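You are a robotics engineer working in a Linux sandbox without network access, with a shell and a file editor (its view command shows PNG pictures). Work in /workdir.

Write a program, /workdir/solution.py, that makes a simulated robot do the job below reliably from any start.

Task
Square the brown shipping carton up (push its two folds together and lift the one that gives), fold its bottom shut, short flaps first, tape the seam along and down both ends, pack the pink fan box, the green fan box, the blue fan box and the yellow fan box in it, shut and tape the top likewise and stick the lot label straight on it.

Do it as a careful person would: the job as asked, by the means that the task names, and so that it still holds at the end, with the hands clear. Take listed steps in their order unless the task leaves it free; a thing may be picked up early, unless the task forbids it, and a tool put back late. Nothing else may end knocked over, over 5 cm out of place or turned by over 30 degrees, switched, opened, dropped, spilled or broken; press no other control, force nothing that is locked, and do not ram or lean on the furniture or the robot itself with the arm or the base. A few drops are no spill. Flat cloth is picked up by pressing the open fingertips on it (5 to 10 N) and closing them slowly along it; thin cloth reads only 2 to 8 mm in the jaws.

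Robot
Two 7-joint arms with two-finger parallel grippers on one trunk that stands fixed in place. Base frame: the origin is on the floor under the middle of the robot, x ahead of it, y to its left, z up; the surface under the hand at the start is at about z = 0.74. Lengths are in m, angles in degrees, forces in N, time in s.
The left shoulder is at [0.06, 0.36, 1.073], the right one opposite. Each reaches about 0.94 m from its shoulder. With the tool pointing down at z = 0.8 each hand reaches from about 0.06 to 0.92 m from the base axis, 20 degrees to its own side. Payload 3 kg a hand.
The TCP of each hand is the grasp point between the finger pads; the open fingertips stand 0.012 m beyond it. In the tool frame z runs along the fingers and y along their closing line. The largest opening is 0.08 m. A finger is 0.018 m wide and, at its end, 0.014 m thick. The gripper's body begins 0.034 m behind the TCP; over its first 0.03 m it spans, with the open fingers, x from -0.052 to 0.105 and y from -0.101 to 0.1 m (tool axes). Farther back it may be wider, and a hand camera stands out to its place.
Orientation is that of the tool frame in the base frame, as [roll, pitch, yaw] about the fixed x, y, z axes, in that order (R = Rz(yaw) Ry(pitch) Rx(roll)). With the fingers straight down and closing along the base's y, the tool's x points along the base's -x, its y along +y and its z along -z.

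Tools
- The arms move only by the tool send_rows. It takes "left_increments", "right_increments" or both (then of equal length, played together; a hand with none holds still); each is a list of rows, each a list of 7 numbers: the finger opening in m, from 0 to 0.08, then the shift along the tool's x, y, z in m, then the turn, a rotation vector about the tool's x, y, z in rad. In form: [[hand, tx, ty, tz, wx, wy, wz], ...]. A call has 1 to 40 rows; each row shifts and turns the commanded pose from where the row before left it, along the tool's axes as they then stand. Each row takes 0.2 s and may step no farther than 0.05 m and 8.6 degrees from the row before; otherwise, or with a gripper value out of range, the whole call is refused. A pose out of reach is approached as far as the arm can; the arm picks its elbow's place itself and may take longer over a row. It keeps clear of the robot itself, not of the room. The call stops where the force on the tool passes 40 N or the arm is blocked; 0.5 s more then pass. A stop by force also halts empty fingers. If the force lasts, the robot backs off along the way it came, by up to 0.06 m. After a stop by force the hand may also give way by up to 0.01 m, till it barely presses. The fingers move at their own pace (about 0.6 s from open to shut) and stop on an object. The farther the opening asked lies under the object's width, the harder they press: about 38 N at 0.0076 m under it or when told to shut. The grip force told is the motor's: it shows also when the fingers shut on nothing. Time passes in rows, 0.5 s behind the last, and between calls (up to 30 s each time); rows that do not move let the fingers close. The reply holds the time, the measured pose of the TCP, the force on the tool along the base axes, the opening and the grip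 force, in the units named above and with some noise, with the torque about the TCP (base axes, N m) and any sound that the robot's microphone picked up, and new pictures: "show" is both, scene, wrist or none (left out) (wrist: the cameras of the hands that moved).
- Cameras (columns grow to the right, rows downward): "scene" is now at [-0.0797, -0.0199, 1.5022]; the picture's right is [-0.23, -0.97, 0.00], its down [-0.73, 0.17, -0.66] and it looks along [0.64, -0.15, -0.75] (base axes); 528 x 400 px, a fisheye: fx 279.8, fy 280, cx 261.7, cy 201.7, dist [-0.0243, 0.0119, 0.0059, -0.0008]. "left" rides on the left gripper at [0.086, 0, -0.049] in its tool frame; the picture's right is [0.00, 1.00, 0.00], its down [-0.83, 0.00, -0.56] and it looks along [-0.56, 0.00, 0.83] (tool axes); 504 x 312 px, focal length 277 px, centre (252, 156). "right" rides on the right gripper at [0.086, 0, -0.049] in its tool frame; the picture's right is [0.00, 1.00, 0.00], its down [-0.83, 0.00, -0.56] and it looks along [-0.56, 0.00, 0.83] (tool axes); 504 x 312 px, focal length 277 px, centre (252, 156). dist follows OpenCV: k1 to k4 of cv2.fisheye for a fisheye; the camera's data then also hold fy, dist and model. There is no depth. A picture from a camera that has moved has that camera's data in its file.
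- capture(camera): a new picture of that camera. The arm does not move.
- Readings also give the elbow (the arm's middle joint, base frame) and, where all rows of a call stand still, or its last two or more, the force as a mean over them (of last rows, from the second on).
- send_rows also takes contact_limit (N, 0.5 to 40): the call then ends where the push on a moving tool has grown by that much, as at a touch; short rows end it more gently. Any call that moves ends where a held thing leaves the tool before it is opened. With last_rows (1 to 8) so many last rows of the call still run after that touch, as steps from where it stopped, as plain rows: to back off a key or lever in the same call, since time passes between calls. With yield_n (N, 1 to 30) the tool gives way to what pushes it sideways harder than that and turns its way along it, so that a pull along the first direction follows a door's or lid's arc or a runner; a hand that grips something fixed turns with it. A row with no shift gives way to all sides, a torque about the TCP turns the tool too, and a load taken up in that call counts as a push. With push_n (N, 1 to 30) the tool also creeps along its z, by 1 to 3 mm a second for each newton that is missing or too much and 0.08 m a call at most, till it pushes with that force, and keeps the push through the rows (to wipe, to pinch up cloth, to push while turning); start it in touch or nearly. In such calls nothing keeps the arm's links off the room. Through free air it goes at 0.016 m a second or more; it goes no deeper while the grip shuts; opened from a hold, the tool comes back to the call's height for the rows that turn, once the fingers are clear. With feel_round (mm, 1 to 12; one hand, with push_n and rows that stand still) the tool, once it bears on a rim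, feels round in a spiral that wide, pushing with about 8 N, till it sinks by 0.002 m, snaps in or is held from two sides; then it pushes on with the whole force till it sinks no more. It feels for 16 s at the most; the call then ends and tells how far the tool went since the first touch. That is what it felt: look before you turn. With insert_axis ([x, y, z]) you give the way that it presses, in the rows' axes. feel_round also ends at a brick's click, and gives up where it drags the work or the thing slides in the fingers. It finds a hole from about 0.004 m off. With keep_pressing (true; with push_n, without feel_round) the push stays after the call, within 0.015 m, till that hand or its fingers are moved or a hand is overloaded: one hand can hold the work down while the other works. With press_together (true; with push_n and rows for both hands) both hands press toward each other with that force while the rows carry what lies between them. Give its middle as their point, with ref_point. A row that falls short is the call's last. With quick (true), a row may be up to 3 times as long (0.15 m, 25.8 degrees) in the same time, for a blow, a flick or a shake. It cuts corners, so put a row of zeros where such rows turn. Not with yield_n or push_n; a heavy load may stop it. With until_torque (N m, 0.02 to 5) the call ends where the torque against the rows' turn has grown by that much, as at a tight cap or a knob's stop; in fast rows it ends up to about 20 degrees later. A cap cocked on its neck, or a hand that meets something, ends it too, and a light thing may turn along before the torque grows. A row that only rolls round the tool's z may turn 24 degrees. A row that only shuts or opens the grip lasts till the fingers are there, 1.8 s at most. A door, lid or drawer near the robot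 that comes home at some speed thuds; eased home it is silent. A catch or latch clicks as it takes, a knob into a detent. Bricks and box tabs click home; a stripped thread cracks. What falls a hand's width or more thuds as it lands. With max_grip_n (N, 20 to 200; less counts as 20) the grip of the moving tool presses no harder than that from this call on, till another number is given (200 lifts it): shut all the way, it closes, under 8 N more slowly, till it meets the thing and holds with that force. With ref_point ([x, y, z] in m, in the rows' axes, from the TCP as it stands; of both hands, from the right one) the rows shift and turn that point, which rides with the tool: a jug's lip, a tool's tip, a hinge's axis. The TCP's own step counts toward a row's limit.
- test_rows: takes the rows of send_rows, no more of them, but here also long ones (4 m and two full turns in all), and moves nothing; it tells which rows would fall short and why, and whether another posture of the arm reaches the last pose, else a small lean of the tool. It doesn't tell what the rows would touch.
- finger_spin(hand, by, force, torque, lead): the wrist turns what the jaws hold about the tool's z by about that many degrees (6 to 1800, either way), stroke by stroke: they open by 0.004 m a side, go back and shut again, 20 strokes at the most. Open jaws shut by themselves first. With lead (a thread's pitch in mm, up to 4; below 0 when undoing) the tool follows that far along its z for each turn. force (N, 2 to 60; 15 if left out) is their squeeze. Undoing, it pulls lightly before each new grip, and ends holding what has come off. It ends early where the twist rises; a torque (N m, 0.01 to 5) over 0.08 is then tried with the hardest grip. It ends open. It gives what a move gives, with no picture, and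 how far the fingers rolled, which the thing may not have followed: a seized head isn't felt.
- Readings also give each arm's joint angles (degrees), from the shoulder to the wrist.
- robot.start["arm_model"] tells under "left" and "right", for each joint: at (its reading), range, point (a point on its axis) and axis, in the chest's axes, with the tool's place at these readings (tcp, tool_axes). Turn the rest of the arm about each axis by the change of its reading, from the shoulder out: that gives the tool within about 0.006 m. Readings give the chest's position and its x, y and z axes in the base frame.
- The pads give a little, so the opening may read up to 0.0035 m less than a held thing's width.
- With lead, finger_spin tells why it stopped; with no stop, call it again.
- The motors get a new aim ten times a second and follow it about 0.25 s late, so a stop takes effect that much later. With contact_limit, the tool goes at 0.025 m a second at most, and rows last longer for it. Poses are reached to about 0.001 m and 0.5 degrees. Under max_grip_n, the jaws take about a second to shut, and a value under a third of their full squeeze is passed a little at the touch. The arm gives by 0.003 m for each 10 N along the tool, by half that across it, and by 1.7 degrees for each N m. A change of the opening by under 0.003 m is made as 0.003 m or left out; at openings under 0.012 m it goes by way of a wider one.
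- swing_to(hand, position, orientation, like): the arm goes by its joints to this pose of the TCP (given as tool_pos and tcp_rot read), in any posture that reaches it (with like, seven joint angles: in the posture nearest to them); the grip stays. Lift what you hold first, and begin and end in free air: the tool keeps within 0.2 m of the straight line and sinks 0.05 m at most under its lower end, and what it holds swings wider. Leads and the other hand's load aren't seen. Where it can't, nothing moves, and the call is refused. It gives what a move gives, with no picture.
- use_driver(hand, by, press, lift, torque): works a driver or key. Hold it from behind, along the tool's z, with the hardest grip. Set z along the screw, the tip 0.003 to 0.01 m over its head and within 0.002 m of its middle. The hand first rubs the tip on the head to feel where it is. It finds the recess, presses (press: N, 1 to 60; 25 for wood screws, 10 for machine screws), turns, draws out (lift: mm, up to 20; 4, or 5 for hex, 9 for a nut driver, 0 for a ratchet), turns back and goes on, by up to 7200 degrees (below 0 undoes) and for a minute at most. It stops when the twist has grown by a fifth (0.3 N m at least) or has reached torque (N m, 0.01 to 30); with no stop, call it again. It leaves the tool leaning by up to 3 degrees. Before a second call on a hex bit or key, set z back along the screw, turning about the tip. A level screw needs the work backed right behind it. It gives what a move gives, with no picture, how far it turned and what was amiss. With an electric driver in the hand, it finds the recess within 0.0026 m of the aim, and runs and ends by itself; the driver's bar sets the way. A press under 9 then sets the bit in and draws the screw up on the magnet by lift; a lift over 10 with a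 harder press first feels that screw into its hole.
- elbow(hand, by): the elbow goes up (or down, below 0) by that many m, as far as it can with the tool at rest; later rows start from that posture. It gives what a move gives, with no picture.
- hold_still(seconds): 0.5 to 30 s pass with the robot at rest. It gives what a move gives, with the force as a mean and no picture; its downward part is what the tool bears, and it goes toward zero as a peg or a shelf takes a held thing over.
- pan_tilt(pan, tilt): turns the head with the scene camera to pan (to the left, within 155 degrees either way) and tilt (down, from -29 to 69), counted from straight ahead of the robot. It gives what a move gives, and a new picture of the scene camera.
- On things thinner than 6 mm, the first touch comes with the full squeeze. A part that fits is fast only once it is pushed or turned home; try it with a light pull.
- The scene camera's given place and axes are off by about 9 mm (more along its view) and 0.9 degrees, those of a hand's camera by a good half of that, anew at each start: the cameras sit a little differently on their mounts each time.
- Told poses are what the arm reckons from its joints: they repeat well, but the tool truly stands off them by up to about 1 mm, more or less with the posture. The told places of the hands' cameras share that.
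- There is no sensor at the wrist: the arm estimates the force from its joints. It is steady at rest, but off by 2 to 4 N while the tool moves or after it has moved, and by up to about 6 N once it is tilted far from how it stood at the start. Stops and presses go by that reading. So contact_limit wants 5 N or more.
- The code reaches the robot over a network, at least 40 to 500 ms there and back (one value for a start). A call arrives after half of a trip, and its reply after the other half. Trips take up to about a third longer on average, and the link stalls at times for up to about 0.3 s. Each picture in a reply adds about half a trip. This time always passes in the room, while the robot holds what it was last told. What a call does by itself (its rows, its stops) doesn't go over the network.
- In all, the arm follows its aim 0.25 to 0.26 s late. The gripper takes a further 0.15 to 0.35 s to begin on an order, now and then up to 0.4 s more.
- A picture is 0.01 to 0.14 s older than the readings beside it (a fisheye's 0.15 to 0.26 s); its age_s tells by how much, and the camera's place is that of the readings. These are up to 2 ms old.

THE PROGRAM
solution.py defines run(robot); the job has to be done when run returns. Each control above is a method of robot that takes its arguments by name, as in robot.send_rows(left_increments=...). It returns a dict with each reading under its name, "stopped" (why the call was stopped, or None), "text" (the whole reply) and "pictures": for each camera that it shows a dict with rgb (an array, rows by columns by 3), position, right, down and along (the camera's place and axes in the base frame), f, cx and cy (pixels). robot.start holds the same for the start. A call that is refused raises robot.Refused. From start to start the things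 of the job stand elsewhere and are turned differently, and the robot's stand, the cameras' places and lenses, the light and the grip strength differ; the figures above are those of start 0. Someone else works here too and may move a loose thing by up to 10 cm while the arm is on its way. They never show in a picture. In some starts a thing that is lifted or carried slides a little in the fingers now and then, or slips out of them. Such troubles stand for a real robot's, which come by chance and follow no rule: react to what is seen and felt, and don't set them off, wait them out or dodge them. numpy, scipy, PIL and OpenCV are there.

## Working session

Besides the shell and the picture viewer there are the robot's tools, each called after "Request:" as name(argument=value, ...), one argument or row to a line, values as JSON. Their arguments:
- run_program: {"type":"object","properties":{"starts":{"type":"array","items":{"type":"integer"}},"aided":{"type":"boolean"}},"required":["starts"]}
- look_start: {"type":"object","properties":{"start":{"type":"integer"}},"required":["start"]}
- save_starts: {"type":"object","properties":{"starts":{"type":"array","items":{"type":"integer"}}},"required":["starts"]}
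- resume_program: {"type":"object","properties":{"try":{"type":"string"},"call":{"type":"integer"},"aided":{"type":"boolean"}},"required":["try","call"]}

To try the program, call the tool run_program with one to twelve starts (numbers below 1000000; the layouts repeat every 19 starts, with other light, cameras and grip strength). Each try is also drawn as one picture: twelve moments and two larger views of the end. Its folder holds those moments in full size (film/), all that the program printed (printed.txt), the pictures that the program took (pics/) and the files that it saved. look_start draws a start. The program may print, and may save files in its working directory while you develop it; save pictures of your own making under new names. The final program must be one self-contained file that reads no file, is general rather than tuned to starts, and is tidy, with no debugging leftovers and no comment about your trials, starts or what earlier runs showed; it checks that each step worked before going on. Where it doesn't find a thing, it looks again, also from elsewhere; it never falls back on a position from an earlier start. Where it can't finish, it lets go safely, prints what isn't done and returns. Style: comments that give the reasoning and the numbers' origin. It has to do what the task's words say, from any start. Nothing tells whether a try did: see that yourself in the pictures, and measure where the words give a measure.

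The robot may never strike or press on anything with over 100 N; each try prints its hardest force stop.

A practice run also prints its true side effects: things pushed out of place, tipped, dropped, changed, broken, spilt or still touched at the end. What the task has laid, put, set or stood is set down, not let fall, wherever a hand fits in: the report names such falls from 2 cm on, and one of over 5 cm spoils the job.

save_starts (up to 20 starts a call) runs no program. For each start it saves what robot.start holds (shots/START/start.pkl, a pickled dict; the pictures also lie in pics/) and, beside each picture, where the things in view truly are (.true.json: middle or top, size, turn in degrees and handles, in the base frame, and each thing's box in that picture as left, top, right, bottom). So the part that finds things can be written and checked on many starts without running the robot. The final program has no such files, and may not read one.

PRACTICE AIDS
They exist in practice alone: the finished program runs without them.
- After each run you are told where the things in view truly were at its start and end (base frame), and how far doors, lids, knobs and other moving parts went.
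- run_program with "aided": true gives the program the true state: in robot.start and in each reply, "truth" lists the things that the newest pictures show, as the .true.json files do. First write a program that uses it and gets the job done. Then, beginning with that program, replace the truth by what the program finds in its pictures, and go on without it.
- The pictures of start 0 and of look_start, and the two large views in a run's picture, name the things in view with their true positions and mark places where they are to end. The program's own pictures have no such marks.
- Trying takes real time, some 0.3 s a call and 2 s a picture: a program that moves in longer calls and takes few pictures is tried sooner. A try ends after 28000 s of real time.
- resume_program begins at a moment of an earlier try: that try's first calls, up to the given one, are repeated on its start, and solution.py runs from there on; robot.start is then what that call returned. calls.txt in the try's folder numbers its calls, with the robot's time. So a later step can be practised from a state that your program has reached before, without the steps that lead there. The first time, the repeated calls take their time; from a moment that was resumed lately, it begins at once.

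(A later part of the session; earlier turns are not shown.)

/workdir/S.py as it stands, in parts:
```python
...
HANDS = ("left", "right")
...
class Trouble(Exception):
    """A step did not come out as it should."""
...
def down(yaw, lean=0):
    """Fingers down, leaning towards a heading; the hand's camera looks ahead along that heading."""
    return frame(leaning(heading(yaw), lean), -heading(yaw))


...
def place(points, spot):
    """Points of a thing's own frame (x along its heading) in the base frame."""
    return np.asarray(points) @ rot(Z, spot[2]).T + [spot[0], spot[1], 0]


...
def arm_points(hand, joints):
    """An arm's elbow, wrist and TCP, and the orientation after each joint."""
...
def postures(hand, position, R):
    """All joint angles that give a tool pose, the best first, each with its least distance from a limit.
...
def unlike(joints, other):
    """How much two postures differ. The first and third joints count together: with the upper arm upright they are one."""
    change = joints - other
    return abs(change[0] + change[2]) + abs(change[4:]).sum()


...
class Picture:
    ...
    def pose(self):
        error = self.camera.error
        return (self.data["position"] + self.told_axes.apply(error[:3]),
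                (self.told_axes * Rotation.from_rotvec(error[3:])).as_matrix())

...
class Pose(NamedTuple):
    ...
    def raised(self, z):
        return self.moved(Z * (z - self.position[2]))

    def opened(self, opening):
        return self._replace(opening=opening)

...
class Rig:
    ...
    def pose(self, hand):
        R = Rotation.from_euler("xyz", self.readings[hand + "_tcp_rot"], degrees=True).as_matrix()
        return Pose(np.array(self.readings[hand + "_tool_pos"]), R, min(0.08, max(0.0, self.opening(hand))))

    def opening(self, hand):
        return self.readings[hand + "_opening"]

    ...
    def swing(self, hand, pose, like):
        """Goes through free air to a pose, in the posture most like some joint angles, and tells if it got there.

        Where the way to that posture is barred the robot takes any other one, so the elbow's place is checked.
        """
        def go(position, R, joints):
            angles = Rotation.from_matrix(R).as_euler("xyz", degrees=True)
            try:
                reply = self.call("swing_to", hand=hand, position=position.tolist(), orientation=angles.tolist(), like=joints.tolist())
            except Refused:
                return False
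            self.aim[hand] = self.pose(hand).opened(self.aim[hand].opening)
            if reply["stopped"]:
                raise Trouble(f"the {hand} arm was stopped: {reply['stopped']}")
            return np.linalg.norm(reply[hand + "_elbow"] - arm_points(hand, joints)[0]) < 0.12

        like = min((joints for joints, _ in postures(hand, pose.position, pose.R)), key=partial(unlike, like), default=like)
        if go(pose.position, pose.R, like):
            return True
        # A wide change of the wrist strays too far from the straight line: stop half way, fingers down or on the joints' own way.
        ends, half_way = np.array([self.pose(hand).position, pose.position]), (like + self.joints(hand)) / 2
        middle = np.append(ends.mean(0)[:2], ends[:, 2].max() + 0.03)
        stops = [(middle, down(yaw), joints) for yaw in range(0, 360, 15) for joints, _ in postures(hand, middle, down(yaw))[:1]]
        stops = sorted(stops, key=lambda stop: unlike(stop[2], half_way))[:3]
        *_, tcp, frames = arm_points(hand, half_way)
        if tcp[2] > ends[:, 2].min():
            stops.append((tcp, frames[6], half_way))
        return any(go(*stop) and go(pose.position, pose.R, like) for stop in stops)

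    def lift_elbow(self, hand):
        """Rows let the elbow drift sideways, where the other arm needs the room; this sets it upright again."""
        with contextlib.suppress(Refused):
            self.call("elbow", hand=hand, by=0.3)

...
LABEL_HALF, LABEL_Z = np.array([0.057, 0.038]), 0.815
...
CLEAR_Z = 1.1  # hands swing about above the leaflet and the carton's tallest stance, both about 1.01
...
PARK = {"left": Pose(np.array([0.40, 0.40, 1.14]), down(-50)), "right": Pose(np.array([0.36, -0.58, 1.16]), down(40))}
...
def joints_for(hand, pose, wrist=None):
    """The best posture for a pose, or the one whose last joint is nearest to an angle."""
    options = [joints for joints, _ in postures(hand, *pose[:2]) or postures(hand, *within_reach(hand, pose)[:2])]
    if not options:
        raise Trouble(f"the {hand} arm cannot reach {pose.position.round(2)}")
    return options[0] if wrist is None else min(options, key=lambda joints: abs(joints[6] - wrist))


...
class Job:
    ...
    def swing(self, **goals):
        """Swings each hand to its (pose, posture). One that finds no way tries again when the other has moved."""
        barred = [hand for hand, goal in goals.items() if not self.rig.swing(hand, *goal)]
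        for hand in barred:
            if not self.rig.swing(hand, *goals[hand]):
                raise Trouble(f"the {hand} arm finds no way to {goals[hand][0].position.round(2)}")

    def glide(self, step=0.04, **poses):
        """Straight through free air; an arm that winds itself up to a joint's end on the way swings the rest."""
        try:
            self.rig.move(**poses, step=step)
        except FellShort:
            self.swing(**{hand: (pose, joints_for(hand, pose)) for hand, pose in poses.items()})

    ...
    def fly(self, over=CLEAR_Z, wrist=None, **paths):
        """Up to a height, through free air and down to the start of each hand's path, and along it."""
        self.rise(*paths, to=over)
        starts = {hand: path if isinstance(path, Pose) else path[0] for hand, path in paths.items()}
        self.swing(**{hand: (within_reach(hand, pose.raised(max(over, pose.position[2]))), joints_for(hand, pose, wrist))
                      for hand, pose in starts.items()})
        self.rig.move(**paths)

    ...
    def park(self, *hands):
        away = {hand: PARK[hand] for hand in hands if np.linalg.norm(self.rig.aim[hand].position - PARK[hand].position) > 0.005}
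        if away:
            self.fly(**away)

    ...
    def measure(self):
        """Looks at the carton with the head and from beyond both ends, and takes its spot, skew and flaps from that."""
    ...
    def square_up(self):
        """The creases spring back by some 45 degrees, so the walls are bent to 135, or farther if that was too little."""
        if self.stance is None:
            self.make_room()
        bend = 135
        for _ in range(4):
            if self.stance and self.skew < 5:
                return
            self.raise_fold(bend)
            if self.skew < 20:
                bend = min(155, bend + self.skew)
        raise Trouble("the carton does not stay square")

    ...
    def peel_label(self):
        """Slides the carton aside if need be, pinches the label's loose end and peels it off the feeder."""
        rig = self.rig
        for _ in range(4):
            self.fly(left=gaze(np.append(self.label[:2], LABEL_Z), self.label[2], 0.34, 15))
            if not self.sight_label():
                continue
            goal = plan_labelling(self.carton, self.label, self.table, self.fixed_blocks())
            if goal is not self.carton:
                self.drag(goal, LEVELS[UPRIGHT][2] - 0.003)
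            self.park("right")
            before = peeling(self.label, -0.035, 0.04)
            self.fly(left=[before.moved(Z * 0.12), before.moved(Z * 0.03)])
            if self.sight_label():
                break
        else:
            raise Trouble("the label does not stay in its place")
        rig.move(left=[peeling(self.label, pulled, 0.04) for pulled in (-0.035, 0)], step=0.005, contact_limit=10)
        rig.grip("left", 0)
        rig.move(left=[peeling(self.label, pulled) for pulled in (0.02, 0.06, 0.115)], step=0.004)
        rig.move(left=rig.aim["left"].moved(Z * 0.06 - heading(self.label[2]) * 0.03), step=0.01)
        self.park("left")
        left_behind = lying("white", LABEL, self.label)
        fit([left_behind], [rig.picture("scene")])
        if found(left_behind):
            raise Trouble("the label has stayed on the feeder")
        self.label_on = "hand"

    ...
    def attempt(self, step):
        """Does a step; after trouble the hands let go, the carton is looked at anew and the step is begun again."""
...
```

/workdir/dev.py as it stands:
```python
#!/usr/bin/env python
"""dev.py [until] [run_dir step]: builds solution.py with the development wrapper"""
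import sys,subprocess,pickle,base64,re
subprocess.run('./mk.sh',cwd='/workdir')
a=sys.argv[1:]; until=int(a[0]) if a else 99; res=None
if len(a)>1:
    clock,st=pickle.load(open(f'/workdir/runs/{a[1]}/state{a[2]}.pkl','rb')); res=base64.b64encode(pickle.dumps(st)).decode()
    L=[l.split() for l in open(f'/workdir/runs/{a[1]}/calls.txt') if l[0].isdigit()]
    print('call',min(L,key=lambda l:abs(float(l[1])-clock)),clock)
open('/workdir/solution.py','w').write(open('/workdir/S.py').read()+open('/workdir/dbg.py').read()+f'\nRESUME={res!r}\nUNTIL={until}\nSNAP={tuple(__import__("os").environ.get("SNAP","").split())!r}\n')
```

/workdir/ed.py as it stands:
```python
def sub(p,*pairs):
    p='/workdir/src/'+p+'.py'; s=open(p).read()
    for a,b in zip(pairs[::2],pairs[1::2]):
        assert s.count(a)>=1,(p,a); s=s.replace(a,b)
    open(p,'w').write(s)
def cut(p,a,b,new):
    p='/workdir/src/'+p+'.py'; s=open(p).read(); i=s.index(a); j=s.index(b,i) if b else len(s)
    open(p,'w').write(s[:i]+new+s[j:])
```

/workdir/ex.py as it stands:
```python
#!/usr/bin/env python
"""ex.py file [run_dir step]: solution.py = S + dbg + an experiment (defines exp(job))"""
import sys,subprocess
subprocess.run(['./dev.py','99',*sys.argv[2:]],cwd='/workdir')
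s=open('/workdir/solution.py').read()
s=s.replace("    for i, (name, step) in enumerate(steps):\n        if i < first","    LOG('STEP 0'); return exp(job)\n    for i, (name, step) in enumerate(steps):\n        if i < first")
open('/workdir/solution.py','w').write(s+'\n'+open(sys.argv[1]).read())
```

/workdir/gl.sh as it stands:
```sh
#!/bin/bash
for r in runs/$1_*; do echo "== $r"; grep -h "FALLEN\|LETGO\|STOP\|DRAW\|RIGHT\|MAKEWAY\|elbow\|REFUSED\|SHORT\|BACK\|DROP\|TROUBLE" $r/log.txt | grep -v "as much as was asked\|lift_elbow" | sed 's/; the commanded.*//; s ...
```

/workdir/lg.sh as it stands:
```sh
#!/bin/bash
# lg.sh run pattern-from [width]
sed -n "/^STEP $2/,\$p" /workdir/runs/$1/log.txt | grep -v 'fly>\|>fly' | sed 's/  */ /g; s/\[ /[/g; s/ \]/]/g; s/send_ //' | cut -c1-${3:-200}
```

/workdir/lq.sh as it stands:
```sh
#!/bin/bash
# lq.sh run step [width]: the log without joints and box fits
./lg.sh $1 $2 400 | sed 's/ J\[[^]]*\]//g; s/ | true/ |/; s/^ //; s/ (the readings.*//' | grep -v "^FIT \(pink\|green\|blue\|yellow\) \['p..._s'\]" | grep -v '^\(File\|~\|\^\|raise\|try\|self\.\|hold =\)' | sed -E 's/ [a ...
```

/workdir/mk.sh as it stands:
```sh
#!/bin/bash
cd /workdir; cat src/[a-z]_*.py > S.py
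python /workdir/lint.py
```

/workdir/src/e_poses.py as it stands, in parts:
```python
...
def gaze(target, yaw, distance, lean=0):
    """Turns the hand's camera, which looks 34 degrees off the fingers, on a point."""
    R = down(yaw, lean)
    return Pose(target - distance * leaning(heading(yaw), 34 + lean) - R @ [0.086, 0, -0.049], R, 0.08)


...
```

```bash
cd /workdir && grep -h "^AT\|^OK\|^NO" runs/121_start72/log.txt runs/122_start74/log.txt | tr -s ' ' | cut -c1-150; ./lq.sh 119_start72 11 140 | grep "lay_in" | head -12
```

```text
AT [ 21.3 23.7 11.4 96.4 -72.6 26.2 -185.9] [ -7. -40. 0. 145. 0. 75. -57.] [ 0.3601 -0.5794 1.1594]
OK [ 21. 24. 11. 96. 0. 26. -186.] [ 0.71 -0.04 1.09] [ 19. 24. 14. 96. -2. 26. -184.]
OK [ 21. 24. 11. 96. -73. 26. -186.] [ 0.72 -0.03 1.1 ] [ 21. 24. 11. 96. -73. 26. -185.]
OK [ 21. 24. 11. 96. -73. 75. -186.] [0.72 0.15 1.08] [ 23. 24. 9. 96. -72. 74. -186.]
OK [ 21. 24. 11. 96. -73. 26. -186.] [ 0.72 -0.03 1.1 ] [ 20. 24. 13. 96. -73. 27. -186.]
OK [ 21. 24. 11. 96. -73. 26. -57.] [ 0.72 -0.03 1.1 ] [ 23. 24. 10. 96. -72. 26. -57.]
OK [ 21. 24. 11. 96. -73. 26. -186.] [ 0.72 -0.03 1.1 ] [ 20. 24. 13. 96. -73. 27. -186.]
OK [ -7. -40. 0. 145. 0. 75. -57.] [0.4 0.4 1.14] [ -6. -40. -0. 145. -0. 75. -56.]
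OK [ -7. -40. 0. 145. 0. 75. -57.] [0.4 0.4 1.14] [ -6. -40. -0. 145. -0. 75. -56.]
AT [ 37.3 40.1 -17.5 60.7 -163.3 -33. -96.8] [ -7. -40. 0. 145. 0. 75. -57.] [ 0.3607 -0.5798 1.1603]
NO [ 37. 40. -18. 61. 0. -33. -97.] [ 0.77 -0.03 1.44] it found no way there; nothing moved
OK [ 37. 40. -18. 61. -163. 75. -97.] [0.8 0.01 1.43] [ 39. 41. -21. 60. -161. 74. -96.]
OK [ 37. 40. -18. 61. -163. -33. -97.] [0.72 0.01 1.08] [ 37. 40. -17. 62. -164. -32. -97.]
OK [ 37. 40. -18. 61. -163. -33. -57.] [0.72 0.01 1.08] [ 38. 40. -19. 61. -161. -33. -58.]
OK [ 37. 40. -18. 61. -163. -33. -97.] [0.72 0.01 1.08] [ 36. 40. -16. 61. -165. -33. -96.]
NO [ -7. -40. 0. 145. 0. 75. -57.] [0.4 0.4 1.14] it found no way there; nothing moved
NO [ 4. -20. -4. 124. -41. 48. -67.] [0.6 0.43 1.26] it found no way there; nothing moved
NO [ 15. 0. -9. 103. -82. 21. -77.] [0.75 0.27 1.33] it found no way there; nothing moved
NO [ 22. 12. -11. 90. -106. 5. -83.] [0.78 0.15 1.3 ] it found no way there; nothing moved
OK [ 26. 20. -13. 82. -122. -6. -87.] [0.77 0.07 1.24] [ 27. 20. -14. 82. -122. -6. -87.]
NO [ -7. -40. 0. 145. 0. 75. -57.] [0.4 0.4 1.14] it found no way there; nothing moved
1161.2 lay_in:2277 L [0.606 -0.186 0.841] F[0 2 -2] o0.044 
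1164.7 lay_in:2280 L [0.61 -0.18 0.788] F[0 1 -2] o0.044 
1165.9 lay_in:2283 L [0.609 -0.178 0.788] F[0 1 -1] o0.044 
1168.4 lay_in:2284 L [0.609 -0.178 0.788] F[0 1 1] o0.058 G0 
1170.9 lay_in:2286 L [0.6 -0.199 0.83] F[0 3 -1] o0.058 
1173.0 lay_in:2296 L [0.601 -0.199 1.] F[-1 2 0] o0.058 
```

```bash
cd /workdir && ./lg.sh 119_start72 15 400 | sed 's/send_ //; s/; the commanded.*//; s/(the readings.*//' | grep -v "^FIT" | cut -c1-150 | uniq -c | sed -n '12,30p'; sed -n 26,45p dbg.py | cut -c1-200; grep -c . runs/119_start72/calls.txt; sed -n 659,672p runs/119_start72/calls.txt
```

```text
      1  1634.9 rise>glide:1551 L [0.721 -0.032 1.1] F[-2 2 -1] o0.040 J[21 24 12 96 -72 27 -187] 
     10  REFUSED swing_to the robot refused a call (it found no way there; nothing moved)
      1 LETGO <run_path>.Trouble: the left arm finds no way to [0.67 -0.03 1.1] ['stick_label:2354', 'peel_label:2311', 'fly:1564']
     10  REFUSED swing_to the robot refused a call (it found no way there; nothing moved)
      1 LETGO <run_path>.Trouble: the left arm finds no way to [0.67 -0.03 1.1] ['stick_label:2354', 'peel_label:2311', 'fly:1564']
     10  REFUSED swing_to the robot refused a call (it found no way there; nothing moved)
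      1 LETGO <run_path>.Trouble: the left arm finds no way to [0.67 -0.03 1.1] ['stick_label:2354', 'peel_label:2311', 'fly:1564']
      1 TROUBLE the left arm finds no way to [0.67 -0.03 1.1]
    return p
@_wrap(Rig, 'call')
def _(orig, self, control, **k):
    try: r = orig(self, control, **k)
    except Refused as e:
        LOG('  REFUSED', control, e); raise
    if control != 'capture':
        fr = [f for f in traceback.extract_stack() if f.name not in ('_', '<lambda>', '<genexpr>', 'move', 'go', 'swing', 'call', 'grip', 'wait')][-2:]
        hs = [h for h in HANDS if h + '_increments' in k or k.get('hand') == h or control == 'hold_still']
        LOG(f"  {r['clock']:.1f} {control[:5]} {fr[0].name}>{fr[1].name}:{fr[1].lineno}", *[f"{h[0].upper()} {np.round(r[h + '_tool_pos'], 3)} F{np.round(r[h + '_contact_force']).astype(int)} o{r[h + 
            str(r.get('heard', ''))[:90], ('G%.0f' % r[hs[0] + '_finger_force']) if hs and 'max_grip_n' in k else '', 'STOP ' + r['stopped'] if r['stopped'] else '', *[f'SHORT {key} {r[key]}' for key 
        if control == 'swing_to':
            h = k['hand']; d = np.linalg.norm(r[h + '_elbow'] - arm_points(h, k["like"])[0]); u = unlike(self.joints(h), np.array(k['like']))
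            if d > 0.04 or u > 30: LOG('     ODD elbow', round(d, 2), 'unlike', round(u), 'like', np.round(k['like']).astype(int))
        if SNAP and any(w in fr[0].name + fr[1].name for w in SNAP):
            keep = dict(self.readings); c = self.robot.capture(camera='scene'); t = {x['name']: x for x in c.get('truth') or []}; self.readings = keep
            cv2.imwrite(f"s{r['clock']:06.1f}.png", c['pictures']['scene']['rgb'][:, :, ::-1]); T = t.get('brown shipping carton', {})
            LOG('     SNAP', T.get('centre'), T.get('yaw'), *[f"{''.join(w[0] for w in n[22:].split())}={x['now']:.0f}" for n, x in sorted(t.items()) if 'now' in x and n.split()[-1] == 'flap' and n.sp
    return r
SNAP = ()
713
659 1640.2 s send_rows
660 1642.8 s swing_to
661 1645.9 s swing_to
662 1647.6 s send_rows
663 1647.9 s capture
664 1648.5 s capture
665 1649.2 s capture
666 1653.0 s swing_to
667 1654.9 s swing_to
668 1657.2 s swing_to
669 1659.1 s swing_to
670 1661.8 s swing_to
671 1663.8 s swing_to
672 1666.1 s swing_to
```

```bash
cd /workdir && python3 - <<'E'
from ed import *
cut('c_rig','''        # A wide change of the wrist strays too far''','''    def lift_elbow''','''        # A wide change of the wrist strays too far from the straight line, so it is made in stages: with a stop half way,
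        # fingers down, or with the sixth joint at 23 degrees, where the TCP lies on the axis that the wrist then turns about.
        ends, half_way = np.array([self.pose(hand).position, pose.position]), (like + self.joints(hand)) / 2
        middle = np.append(ends.mean(0)[:2], ends[:, 2].max() + 0.03)
        stops = [(middle, down(yaw), joints) for yaw in range(0, 360, 15) for joints, _ in postures(hand, middle, down(yaw))[:1]]
        if any(go(*stop) and go(pose.position, pose.R, like) for stop in sorted(stops, key=lambda stop: unlike(stop[2], half_way))[:3]):
            return True
        for wrist in (self.joints(hand), (like + self.joints(hand)) / 2, like):
            joints = np.append(self.joints(hand)[:4], (wrist[4], 23, wrist[6]))
            *_, tcp, frames = arm_points(hand, joints)
            if tcp[2] > max(ends[:, 2].min() - 0.03, 1.06):
                go(tcp, frames[6], joints)
        return go(pose.position, pose.R, like)

''')
cut('g_job','''        """Swings each hand to its (pose, posture).''','''    def glide''','''        """Swings each hand to its (pose, posture). One that finds no way tries again when the other has moved,
        and high up also by way of its parking place.
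        """
        rig = self.rig
        for hand in [hand for hand, goal in goals.items() if not rig.swing(hand, *goal)]:
            heights = rig.aim[hand].position[2], goals[hand][0].position[2]
            detour = PARK[hand].raised(max(heights))
            if not (rig.swing(hand, *goals[hand]) or (min(heights) > CLEAR_Z - 0.03 and rig.swing(hand, detour, joints_for(hand, detour))
                                                      and rig.swing(hand, *goals[hand]))):
                raise Trouble(f"the {hand} arm finds no way to {goals[hand][0].position.round(2)}")

''')
sub('g_job','''for pulled in (-0.035, 0)], step=0.005, contact_limit=10)''','''for pulled in (-0.035, 0)], step=0.005, contact_limit=16)''')
E
cat > x78.py <<'E'
def exp(job):
    if job.rig.readings['clock']<1600:
        job.label_on='hand'; job.rig.aim['left']=job.rig.aim['left'].opened(0); job.park('left'); job.measure()
    else:
        job.carton=np.array([0.577,0.14,65.]); job.measure()
    job.attempt(job.stick_label); job.park(*HANDS); print('done')
E
./ex.py x78.py 119_start74 15
```

```text
call ['606', '1427.0', 's', 'send_rows'] 1427.0
```

Request:
resume_program(
  try="119_start74",
  call=640,
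  aided=true,
)

```text
start 74: the program ran to its end; ended at 1604 s after 56 calls; force stops 0; side effects: none; picture: runs/123_start74/film.png
truly, at the start (base frame, m): brown shipping carton middle [0.63, -0.227, 0.742], turned -88.0 degrees; pink fan box middle [0.515, -0.002, 0.759], turned 30.0 degrees; brown shipping carton inside top [0.585, -0.229, 0.828], turned -88.0 degrees; green fan box middle [0.585, 0.135, 0.759], turned -2.0 degrees; blue fan box middle [0.63, 0.252, 0.759], turned 162.0 degrees; yellow fan box middle [0.833, 0.141, 0.759], turned -14.0 degrees; lot label middle [0.761, -0.011, 0.815], turned -116.0 degrees; brown shipping carton left bottom flap middle [0.538, -0.196, 0.749], turned to 0.0 degrees (shut 90.0, open 0.0); brown shipping carton front bottom flap middle [0.536, -0.231, 0.742], turned to 0.0 degrees (shut 90.0, open 0.0); brown shipping carton left wall middle [0.628, -0.192, 0.749], turned to 2.0 degrees (shut 90.0, open 0.0); brown shipping carton back bottom flap middle [0.543, -0.401, 0.752], turned to 0.0 degrees (shut 90.0, open 0.0); brown shipping carton back wall middle [0.636, -0.397, 0.752], turned to 178.0 degrees (shut 90.0, open 0.0); brown shipping carton left top flap middle [0.718, -0.188, 0.749], turned to 0.0 degrees (shut 90.0, open 0.0); brown shipping carton front top flap middle [0.723, -0.223, 0.742], turned to 0.0 degrees (shut 90.0, open 0.0); brown shipping carton back top flap middle [0.73, -0.393, 0.752], turned to 0.0 degrees (shut 90.0, open 0.0)
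truly, at the end (base frame, m): brown shipping carton middle [0.627, -0.233, 0.792], turned -106.0 degrees; lot label middle [0.581, -0.236, 0.845], turned 163.0 degrees
truly, parts that move: brown shipping carton left bottom flap turns from 90 (shut) to 0 (open) degrees: 0 at the start, 0 to 150.2 on the way, 89.7 at the end; brown shipping carton front bottom flap turns from 90 (shut) to 0 (open) degrees: 0 at the start, 0 to 90.3 on the way, 90 at the end; brown shipping carton left wall turns from 90 (shut) to 0 (open) degrees: 2 at the start, 2 to 133.8 on the way, 88.4 at the end; brown shipping carton back bottom flap turns from 90 (shut) to 0 (open) degrees: 0 at the start, 0 to 90.3 on the way, 90 at the end; brown shipping carton back wall turns from 90 (shut) to 0 (open) degrees: 178 at the start, 46.2 to 178 on the way, 91.6 at the end; brown shipping carton left top flap turns from 90 (shut) to 0 (open) degrees: 0 at the start, 0 to 95.4 on the way, 89.8 at the end; brown shipping carton front top flap turns from 90 (shut) to 0 (open) degrees: 0 at the start, 0 to 90.3 on the way, 90.1 at the end; brown shipping carton back top flap turns from 90 (shut) to 0 (open) degrees: 0 at the start, -0.2 to 90.3 on the way, 90.1 at the end
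done
```

```bash
cd /workdir; ./gl.sh 123 150 20; ./ex.py x78.py 119_start72 15
```

```text
== runs/123_start74
  1507.3 rise>glide:1569 L [0.723 0.008 1.08 ] F[0 1 0] o0.000 J[  37   40  -18   61 -163  -33  -97]    SHORT left hand out of reach, approached as fa
  REFUSED swing_to the robot refused a call (it found no way there; nothing moved)
call ['624', '1562.4', 's', 'send_rows'] 1562.4
```

Request:
resume_program(
  try="119_start72",
  call=657,
  aided=true,
)

```text
start 72: the program crashed; ended at 1871 s after 152 calls; force stops 0; side effects: yellow fan box was let fall 3 cm into its place; picture: runs/124_start72/film.png
truly, at the start (base frame, m): pink fan box middle [0.693, -0.043, 0.759], turned -171.0 degrees; brown shipping carton inside top [0.547, -0.259, 0.828], turned -81.0 degrees; green fan box middle [0.694, 0.048, 0.759], turned 2.0 degrees; blue fan box middle [0.597, 0.21, 0.759], turned 145.0 degrees; yellow fan box middle [0.844, 0.184, 0.759], turned 107.0 degrees; lot label middle [0.833, -0.04, 0.815], turned -93.0 degrees; brown shipping carton left bottom flap middle [0.497, -0.232, 0.749], turned to 0.0 degrees (shut 90.0, open 0.0); brown shipping carton front bottom flap middle [0.499, -0.267, 0.742], turned to 0.0 degrees (shut 90.0, open 0.0); brown shipping carton left wall middle [0.586, -0.218, 0.749], turned to 2.0 degrees (shut 90.0, open 0.0); brown shipping carton back bottom flap middle [0.525, -0.435, 0.752], turned to 0.0 degrees (shut 90.0, open 0.0); brown shipping carton back wall middle [0.618, -0.42, 0.752], turned to 178.0 degrees (shut 90.0, open 0.0); brown shipping carton left top flap middle [0.675, -0.204, 0.749], turned to 0.0 degrees (shut 90.0, open 0.0); brown shipping carton front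 top flap middle [0.684, -0.238, 0.742], turned to 0.0 degrees (shut 90.0, open 0.0); brown shipping carton back top flap middle [0.71, -0.406, 0.752], turned to 0.0 degrees (shut 90.0, open 0.0)
truly, at the end (base frame, m): brown shipping carton middle [0.656, 0.106, 0.792], turned -115.0 degrees; blue fan box middle [0.558, 0.095, 0.766], turned 153.0 degrees; lot label middle [0.833, -0.04, 0.815], turned -93.0 degrees; brown shipping carton back top flap middle [0.535, 0.156, 0.843], turned to 90.3 degrees (shut 90.0, open 0.0); brown shipping carton left top flap middle [0.61, 0.211, 0.839], turned to 90.0 degrees (shut 90.0, open 0.0); brown shipping carton back wall middle [0.496, 0.174, 0.792], turned to 91.7 degrees (shut 90.0, open 0.0); brown shipping carton left wall middle [0.627, 0.251, 0.792], turned to 88.3 degrees (shut 90.0, open 0.0)
truly, parts that move: brown shipping carton left bottom flap turns from 90 (shut) to 0 (open) degrees: 0 at the start, 0 to 151 on the way, 89.7 at the end; brown shipping carton front bottom flap turns from 90 (shut) to 0 (open) degrees: 0 at the start, 0 to 90.4 on the way, 90 at the end; brown shipping carton left wall turns from 90 (shut) to 0 (open) degrees: 2 at the start, 2 to 133.9 on the way, 88.3 at the end; brown shipping carton back bottom flap turns from 90 (shut) to 0 (open) degrees: 0 at the start, 0 to 90.4 on the way, 90 at the end; brown shipping carton back wall turns from 90 (shut) to 0 (open) degrees: 178 at the start, 46.1 to 178 on the way, 91.7 at the end; brown shipping carton left top flap turns from 90 (shut) to 0 (open) degrees: 0 at the start, 0 to 95.7 on the way, 90 at the end; brown shipping carton front top flap turns from 90 (shut) to 0 (open) degrees: 0 at the start, 0 to 90.3 on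 the way, 90.3 at the end; brown shipping carton back top flap turns from 90 (shut) to 0 (open) degrees: 0 at the start, -1.6 to 90.3 on the way, 90.3 at the end
Trying again because the left arm finds no way to [ 0.67 -0.03  1.1 ].
Trying again because the left arm finds no way to [ 0.67 -0.03  1.1 ].
Trying again because the left arm finds no way to [ 0.67 -0.03  1.1 ].
Traceback (most recent call last):
  File "solution.py", line 2487, in run
    LOG('STEP 0'); return exp(job)
                          ~~~^^^^^
  File "solution.py", line 2549, in exp
    job.attempt(job.stick_label); job.park(*HANDS); print('done')
    ~~~~~~~~~~~^^^^^^^^^^^^^^^^^
  File "solution.py", line 2392, in attempt
    return step()
  File "solution.py", line 2373, in stick_label
    self.peel_label()
    ~~~~~~~~~~~~~~~^^
  File "solution.py", line 2330, in peel_label
    self.fly(left=gaze(np.append(self.label[:2], LABEL_Z), self.label[2], 0.34, 15))
    ~~~~~~~~^^^^^^^^^^^^^^^^^^^^^^^^^^^^^^^^^^^^^^^^^^^^^^^^^^^^^^^^^^^^^^^^^^^^^^^^
  File "solution.py", line 1582, in fly
    self.swing(**{hand: (within_reach(hand, pose.raised(max(over, pose.position[2]))), joints_for(hand, pose, wrist))
    ~~~~~~~~~~^^^^^^^^^^^^^^^^^^^^^^^^^^^^^^^^^^^^^^^^^^^^^^^^^^^^^^^^^^^^^^^^^^^^^^^^^^^^^^^^^^^^^^^^^^^^^^^^^^^^^^^
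  File "solution.py", line 1564, in swing
    raise Trouble(f"the {hand} arm finds no way to {goals[hand][0].position.round(2)}")
<run_path>.Trouble: the left arm finds no way to [ 0.67 -0.03  1.1 ]
```

```bash
cd /workdir && grep -v "^FIT" runs/124_start72/log.txt | sed 's/send_ //; s/; the commanded.*//; s/(the readings.*//' | tr -s ' ' | cut -c1-170 | uniq -c | sed -n '4,26p'; grep -n "^def gaze" -A8 src/e_poses.py | cut -c1-170
```

```text
      1  1654.7 measure>fly:1584 L [0.657 0.312 1.146] F[2 2 0] o0.080 J[ 0 8 3 96 7 78 -114] R [ 0.497 -0.032 1.146] F[1 1 0] o0.080 J[ 43 -7 -7 117 4 62 -30] 
      1  REFUSED swing_to the robot refused a call (it found no way there; nothing moved)
      1  1660.1 swing peel_label>fly:1582 L [0.665 0.14 1.176] F[0 2 0] o0.080 J[ 15 16 6 82 -2 82 -39] 
      1  REFUSED swing_to the robot refused a call (it found no way there; nothing moved)
      1  1662.0 swing peel_label>fly:1582 L [0.665 0.14 1.176] F[2 3 0] o0.080 J[ 14 16 7 82 -2 82 -54] 
      1  REFUSED swing_to the robot refused a call (it found no way there; nothing moved)
      1  1664.4 swing peel_label>fly:1582 L [0.665 0.14 1.176] F[-1 2 -1] o0.080 J[ 16 16 4 82 -1 82 -24] 
      1  REFUSED swing_to the robot refused a call (it found no way there; nothing moved)
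      1  1667.3 swing peel_label>fly:1582 L [0.791 0.092 1.352] F[-2 2 -1] o0.080 J[ 16 16 5 82 -1 23 -24] 
      1  1669.1 swing peel_label>fly:1582 L [0.791 0.092 1.352] F[ 0 3 -1] o0.080 J[16 16 4 83 -6 23 6] 
      1  1670.9 swing peel_label>fly:1582 L [0.791 0.092 1.35 ] F[-2 3 -1] o0.080 J[ 17 16 3 83 -12 23 36] 
      2  REFUSED swing_to the robot refused a call (it found no way there; nothing moved)
      1  1672.9 swing peel_label>fly:1582 L [0.791 0.093 1.35 ] F[-1 1 -2] o0.080 J[ 17 16 3 83 -12 23 36] 
      1  1674.1 swing peel_label>fly:1582 L [0.791 0.093 1.35 ] F[-1 1 -2] o0.080 J[ 17 16 3 83 -12 23 36] 
      1  1675.2 swing peel_label>fly:1582 L [0.791 0.093 1.35 ] F[-1 1 -2] o0.080 J[ 17 16 3 83 -12 23 36] 
      1  REFUSED swing_to the robot refused a call (it found no way there; nothing moved)
      1  1679.0 swing peel_label>fly:1582 L [0.399 0.4 1.351] F[ 2 0 -1] o0.080 J[ -6 -32 0 108 0 104 -57] 
      1  REFUSED swing_to the robot refused a call (it found no way there; nothing moved)
      1  1683.2 swing peel_label>fly:1582 L [0.536 0.184 1.381] F[0 4 1] o0.080 J[ 82 -1 -61 72 -1 108 -9] 
      1  REFUSED swing_to the robot refused a call (it found no way there; nothing moved)
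      1  1685.1 swing peel_label>fly:1582 L [0.535 0.184 1.381] F[1 2 0] o0.080 J[ 81 -1 -60 72 -1 108 -24] 
      1  REFUSED swing_to the robot refused a call (it found no way there; nothing moved)
      1  1687.3 swing peel_label>fly:1582 L [0.536 0.184 1.381] F[1 2 0] o0.080 J[ 79 -1 -58 72 -1 108 6] 
12:def gaze(target, yaw, distance, lean=0):
13-    """Turns the hand's camera, which looks 34 degrees off the fingers, on a point."""
14-    R = down(yaw, lean)
15-    return Pose(target - distance * leaning(heading(yaw), 34 + lean) - R @ [0.086, 0, -0.049], R, 0.08)
16-
17-
18-def watching(side, spot, height=0.87):
19-    """Sees the carton, top and end wall, from beyond one end, and leaves the head its view."""
20-    return gaze(np.append(spot[:2], height), spot[2] + 90 + 90 * side, 0.42, 8)
```

```bash
cd /workdir && python3 - <<'E'
from ed import *
cut('g_job','''        """Swings each hand to its (pose, posture).''','''    def glide''','''        """Swings each hand to its (pose, posture). One that finds no way tries again when the other has moved or parked."""
        rig = self.rig
        for hand in [hand for hand, goal in goals.items() if not rig.swing(hand, *goal)]:
            for idle in set(HANDS) - set(goals):
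                if rig.aim[idle].position[2] > CLEAR_Z - 0.01 and rig.opening(idle) > 0.07:
                    rig.swing(idle, PARK[idle], joints_for(idle, PARK[idle]))
            if not rig.swing(hand, *goals[hand]):
                raise Trouble(f"the {hand} arm finds no way to {goals[hand][0].position.round(2)}")

''')
sub('g_job','''        for _ in range(4):
            self.fly(left=gaze(np.append(self.label[:2], LABEL_Z)''','''        for _ in range(4):
            self.park("right")
            self.fly(left=gaze(np.append(self.label[:2], LABEL_Z)''')
E
grep -n "^PARK" src/e_poses.py; ./dev.py
```

```text
9:PARK = {"left": Pose(np.array([0.40, 0.40, 1.14]), down(-50)), "right": Pose(np.array([0.36, -0.58, 1.16]), down(40))}
```

Request:
run_program(
  starts=[61,63,64,72,76,77,79,87,88,90,92,74],
  aided=true,
)

```text
start 61: the program ran to its end; ended at 711 s after 360 calls; force stops 0; side effects: none; picture: runs/125_start61/film.png
truly, at the start (base frame, m): brown shipping carton middle [0.545, -0.085, 0.742], turned -90.0 degrees; pink fan box middle [0.51, 0.115, 0.759], turned 0.0 degrees; brown shipping carton inside top [0.5, -0.085, 0.828], turned -90.0 degrees; green fan box middle [0.643, 0.307, 0.759], turned 76.0 degrees; blue fan box middle [0.512, 0.334, 0.759], turned 163.0 degrees; yellow fan box middle [0.744, 0.33, 0.759], turned -110.0 degrees; lot label middle [0.695, 0.13, 0.815], turned -90.0 degrees; brown shipping carton left bottom flap middle [0.455, -0.05, 0.749], turned to 0.0 degrees (shut 90.0, open 0.0); brown shipping carton left wall middle [0.545, -0.05, 0.749], turned to 2.0 degrees (shut 90.0, open 0.0); brown shipping carton front bottom flap middle [0.451, -0.085, 0.742], turned to 0.0 degrees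 (shut 90.0, open 0.0); brown shipping carton left top flap middle [0.635, -0.05, 0.749], turned to 0.0 degrees (shut 90.0, open 0.0); brown shipping carton front top flap middle [0.639, -0.085, 0.742], turned to 0.0 degrees (shut 90.0, open 0.0); brown shipping carton back bottom flap middle [0.451, -0.255, 0.752], turned to 0.0 degrees (shut 90.0, open 0.0); brown shipping carton back wall middle [0.545, -0.255, 0.752], turned to 178.0 degrees (shut 90.0, open 0.0); brown shipping carton back top flap middle [0.639, -0.255, 0.752], turned to 0.0 degrees (shut 90.0, open 0.0); label feeder middle [0.721, 0.13, 0.777], turned -90.0 degrees
truly, at the end (base frame, m): brown shipping carton middle [0.395, -0.181, 0.876], turned -100.0 degrees; pink fan box middle [0.48, 0.23, 0.759], turned 1.0 degrees; green fan box middle [0.643, 0.307, 0.759], turned 76.0 degrees; blue fan box middle [0.517, 0.355, 0.759], turned 178.0 degrees; yellow fan box middle [0.744, 0.33, 0.759], turned -110.0 degrees; lot label middle [0.695, 0.13, 0.815], turned -90.0 degrees; brown shipping carton right wall middle [0.459, -0.318, 0.876], turned to 88.0 degrees (shut 90.0, open 0.0); brown shipping carton right bottom flap middle [0.468, -0.276, 0.922], turned to 91.9 degrees (shut 90.0, open 0.0); red tape gun middle [0.545, 0.175, 0.794], turned -83.0 degrees
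truly, parts that move: brown shipping carton left bottom flap turns from 90 (shut) to 0 (open) degrees: 0 at the start, 0 to 150.4 on the way, 91.5 at the end; brown shipping carton left wall turns from 90 (shut) to 0 (open) degrees: 2 at the start, 2 to 135 on the way, 88 at the end; brown shipping carton front bottom flap turns from 90 (shut) to 0 (open) degrees: 0 at the start, 0 to 90.3 on the way, 52.4 at the end; brown shipping carton left top flap turns from 90 (shut) to 0 (open) degrees: 0 at the start, 0 to 0.3 on the way, 0.3 at the end; brown shipping carton front top flap turns from 90 (shut) to 0 (open) degrees: 0 at the start, 0 to 2.5 on the way, 2 at the end; brown shipping carton back bottom flap turns from 90 (shut) to 0 (open) degrees: 0 at the start, 0 to 90.3 on the way, 52.4 at the end; brown shipping carton back wall turns from 90 (shut) to 0 (open) degrees: 178 at the start, 45 to 178 on the way, 92 at the end; brown shipping carton back top flap turns from 90 (shut) to 0 (open) degrees: 0 at the start, 0 to 1.1 on the way, 0.5 at the end
Trying again because a move ended early (stopped in row 14 (right hand): the held thing left the tool; the commanded pose is now the measured one).
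Trying again because the right arm finds no way to [0.38 0.27 1.13].
Trying again because the right arm finds no way to [0.38 0.27 1.13].
TROUBLE in 5 tape the bottom : the right arm finds no way to [0.38 0.27 1.13]

start 63: the program ran to its end; ended at 2777 s after 1316 calls; force stops 3, the hardest at 58 N; side effects: none; picture: runs/125_start63/film.png
truly, at the start (base frame, m): pink fan box middle [0.647, 0.043, 0.759], turned 21.0 degrees; brown shipping carton inside top [0.636, -0.197, 0.828], turned -61.0 degrees; green fan box middle [0.615, 0.167, 0.759], turned 146.0 degrees; blue fan box middle [0.621, 0.346, 0.759], turned 123.0 degrees; yellow fan box middle [0.858, 0.215, 0.759], turned -4.0 degrees; lot label middle [0.799, 0.08, 0.815], turned -115.0 degrees; brown shipping carton front bottom flap middle [0.593, -0.221, 0.742], turned to 0.0 degrees (shut 90.0, open 0.0); brown shipping carton left bottom flap middle [0.579, -0.188, 0.749], turned to 0.0 degrees (shut 90.0, open 0.0); brown shipping carton left wall middle [0.657, -0.144, 0.749], turned to 2.0 degrees (shut 90.0, open 0.0); brown shipping carton back bottom flap middle [0.676, -0.369, 0.752], turned to 0.0 degrees (shut 90.0, open 0.0); brown shipping carton back wall middle [0.758, -0.323, 0.752], turned to 178.0 degrees (shut 90.0, open 0.0); brown shipping carton front top flap middle [0.756, -0.129, 0.742], turned to 0.0 degrees (shut 90.0, open 0.0); brown shipping carton left top flap middle [0.736, -0.1, 0.749], turned to 0.0 degrees (shut 90.0, open 0.0); brown shipping carton back top flap middle [0.839, -0.277, 0.752], turned to 0.0 degrees (shut 90.0, open 0.0); red tape gun middle [0.738, -0.561, 0.769], turned 20.0 degrees; leaflet middle [1.047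, -0.228, 0.873], turned -93.0 degrees
truly, at the end (base frame, m): brown shipping carton middle [0.67, -0.205, 0.792], turned -103.0 degrees; lot label middle [0.626, -0.205, 0.845], turned 167.0 degrees
truly, parts that move: brown shipping carton front bottom flap turns from 90 (shut) to 0 (open) degrees: 0 at the start, 0 to 90.3 on the way, 90 at the end; brown shipping carton left bottom flap turns from 90 (shut) to 0 (open) degrees: 0 at the start, 0 to 151.4 on the way, 89.7 at the end; brown shipping carton left wall turns from 90 (shut) to 0 (open) degrees: 2 at the start, 2 to 134.6 on the way, 87.8 at the end; brown shipping carton back bottom flap turns from 90 (shut) to 0 (open) degrees: 0 at the start, 0 to 90.3 on the way, 90 at the end; brown shipping carton back wall turns from 90 (shut) to 0 (open) degrees: 178 at the start, 45.4 to 178 on the way, 92.2 at the end; brown shipping carton front top flap turns from 90 (shut) to 0 (open) degrees: 0 at the start, -0.6 to 90.3 on the way, 90.2 at the end; brown shipping carton left top flap turns from 90 (shut) to 0 (open) degrees: 0 at the start, 0 to 91.9 on the way, 89.9 at the end; brown shipping carton back top flap turns from 90 (shut) to 0 (open) degrees: 0 at the start, 0 to 90.3 on the way, 90.2 at the end
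Trying again because a move ended early (stopped in row 4 (right hand): the held thing left the tool; the commanded pose is now the measured one).
Trying again because a move ended early (stopped in row 20 (right hand): the force on the tool passed its limit at 58 N (the readings are from after the stop); the commanded pose is now the measured one).
Trying again because a move ended early (stopped in row 5 (left hand): the force on the tool passed its limit at 40 N (the readings are from after the stop); the commanded pose is now the measured one).
Trying again because a move ended early (stopped in row 10 (left hand): the force on the tool passed its limit at 40 N (the readings are from after the stop); the commanded pose is now the measured one).
all steps done 2777.3

start 64: the program ran to its end; ended at 2050 s after 1036 calls; force stops 0; side effects: none; picture: runs/125_start64/film.png
truly, at the start (base frame, m): pink fan box middle [0.53, -0.119, 0.759], turned 0.0 degrees; brown shipping carton inside top [0.517, -0.312, 0.828], turned -83.0 degrees; green fan box middle [0.544, 0.019, 0.759], turned -157.0 degrees; blue fan box middle [0.561, 0.169, 0.759], turned -159.0 degrees; yellow fan box middle [0.765, 0.082, 0.759], turned -47.0 degrees; lot label middle [0.745, -0.101, 0.815], turned -64.0 degrees; brown shipping carton left wall middle [0.558, -0.272, 0.749], turned to 2.0 degrees (shut 90.0, open 0.0); brown shipping carton left top flap middle [0.647, -0.261, 0.749], turned to 0.0 degrees (shut 90.0, open 0.0); brown shipping carton front top flap middle [0.655, -0.296, 0.742], turned to 0.0 degrees (shut 90.0, open 0.0); brown shipping carton back wall middle [0.582, -0.476, 0.752], turned to 178.0 degrees (shut 90.0, open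 0.0); brown shipping carton back top flap middle [0.675, -0.465, 0.752], turned to 0.0 degrees (shut 90.0, open 0.0); brown shipping carton left bottom flap middle [0.468, -0.282, 0.749], turned to 0.0 degrees (shut 90.0, open 0.0); brown shipping carton front bottom flap middle [0.469, -0.318, 0.742], turned to 0.0 degrees (shut 90.0, open 0.0); brown shipping carton back bottom flap middle [0.488, -0.486, 0.752], turned to 0.0 degrees (shut 90.0, open 0.0); label feeder middle [0.768, -0.089, 0.777], turned -64.0 degrees; leaflet middle [0.913, -0.496, 0.873], turned -91.0 degrees
truly, at the end (base frame, m): brown shipping carton middle [0.597, -0.211, 0.792], turned -112.0 degrees; lot label middle [0.745, -0.101, 0.815], turned -64.0 degrees; red tape gun middle [0.422, -0.356, 0.781], turned -10.0 degrees
truly, parts that move: brown shipping carton left wall turns from 90 (shut) to 0 (open) degrees: 2 at the start, 2 to 134.9 on the way, 87.8 at the end; brown shipping carton left top flap turns from 90 (shut) to 0 (open) degrees: 0 at the start, 0 to 94.5 on the way, 90 at the end; brown shipping carton front top flap turns from 90 (shut) to 0 (open) degrees: 0 at the start, -0.8 to 90.3 on the way, 90.3 at the end; brown shipping carton back wall turns from 90 (shut) to 0 (open) degrees: 178 at the start, 45.1 to 178 on the way, 92.2 at the end; brown shipping carton back top flap turns from 90 (shut) to 0 (open) degrees: 0 at the start, -0.3 to 90.3 on the way, 90.3 at the end; brown shipping carton left bottom flap turns from 90 (shut) to 0 (open) degrees: 0 at the start, 0 to 147.9 on the way, 89.8 at the end; brown shipping carton front bottom flap turns from 90 (shut) to 0 (open) degrees: 0 at the start, 0 to 90.3 on the way, 90.1 at the end; brown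 shipping carton back bottom flap turns from 90 (shut) to 0 (open) degrees: 0 at the start, 0 to 90.3 on the way, 90.1 at the end
Trying again because a move ended early (stopped in row 9 (right hand): the held thing left the tool; the commanded pose is now the measured one).
Trying again because a move ended early (stopped in row 7 (right hand): the held thing left the tool; the commanded pose is now the measured one).
Trying again because there is no room for the hands at the carton.
Trying again because there is no room for the hands at the carton.
TROUBLE in 14 tape the top : there is no room for the hands at the carton

start 72: the program ran to its end; ended at 1752 s after 703 calls; force stops 0; side effects: none; picture: runs/125_start72/film.png
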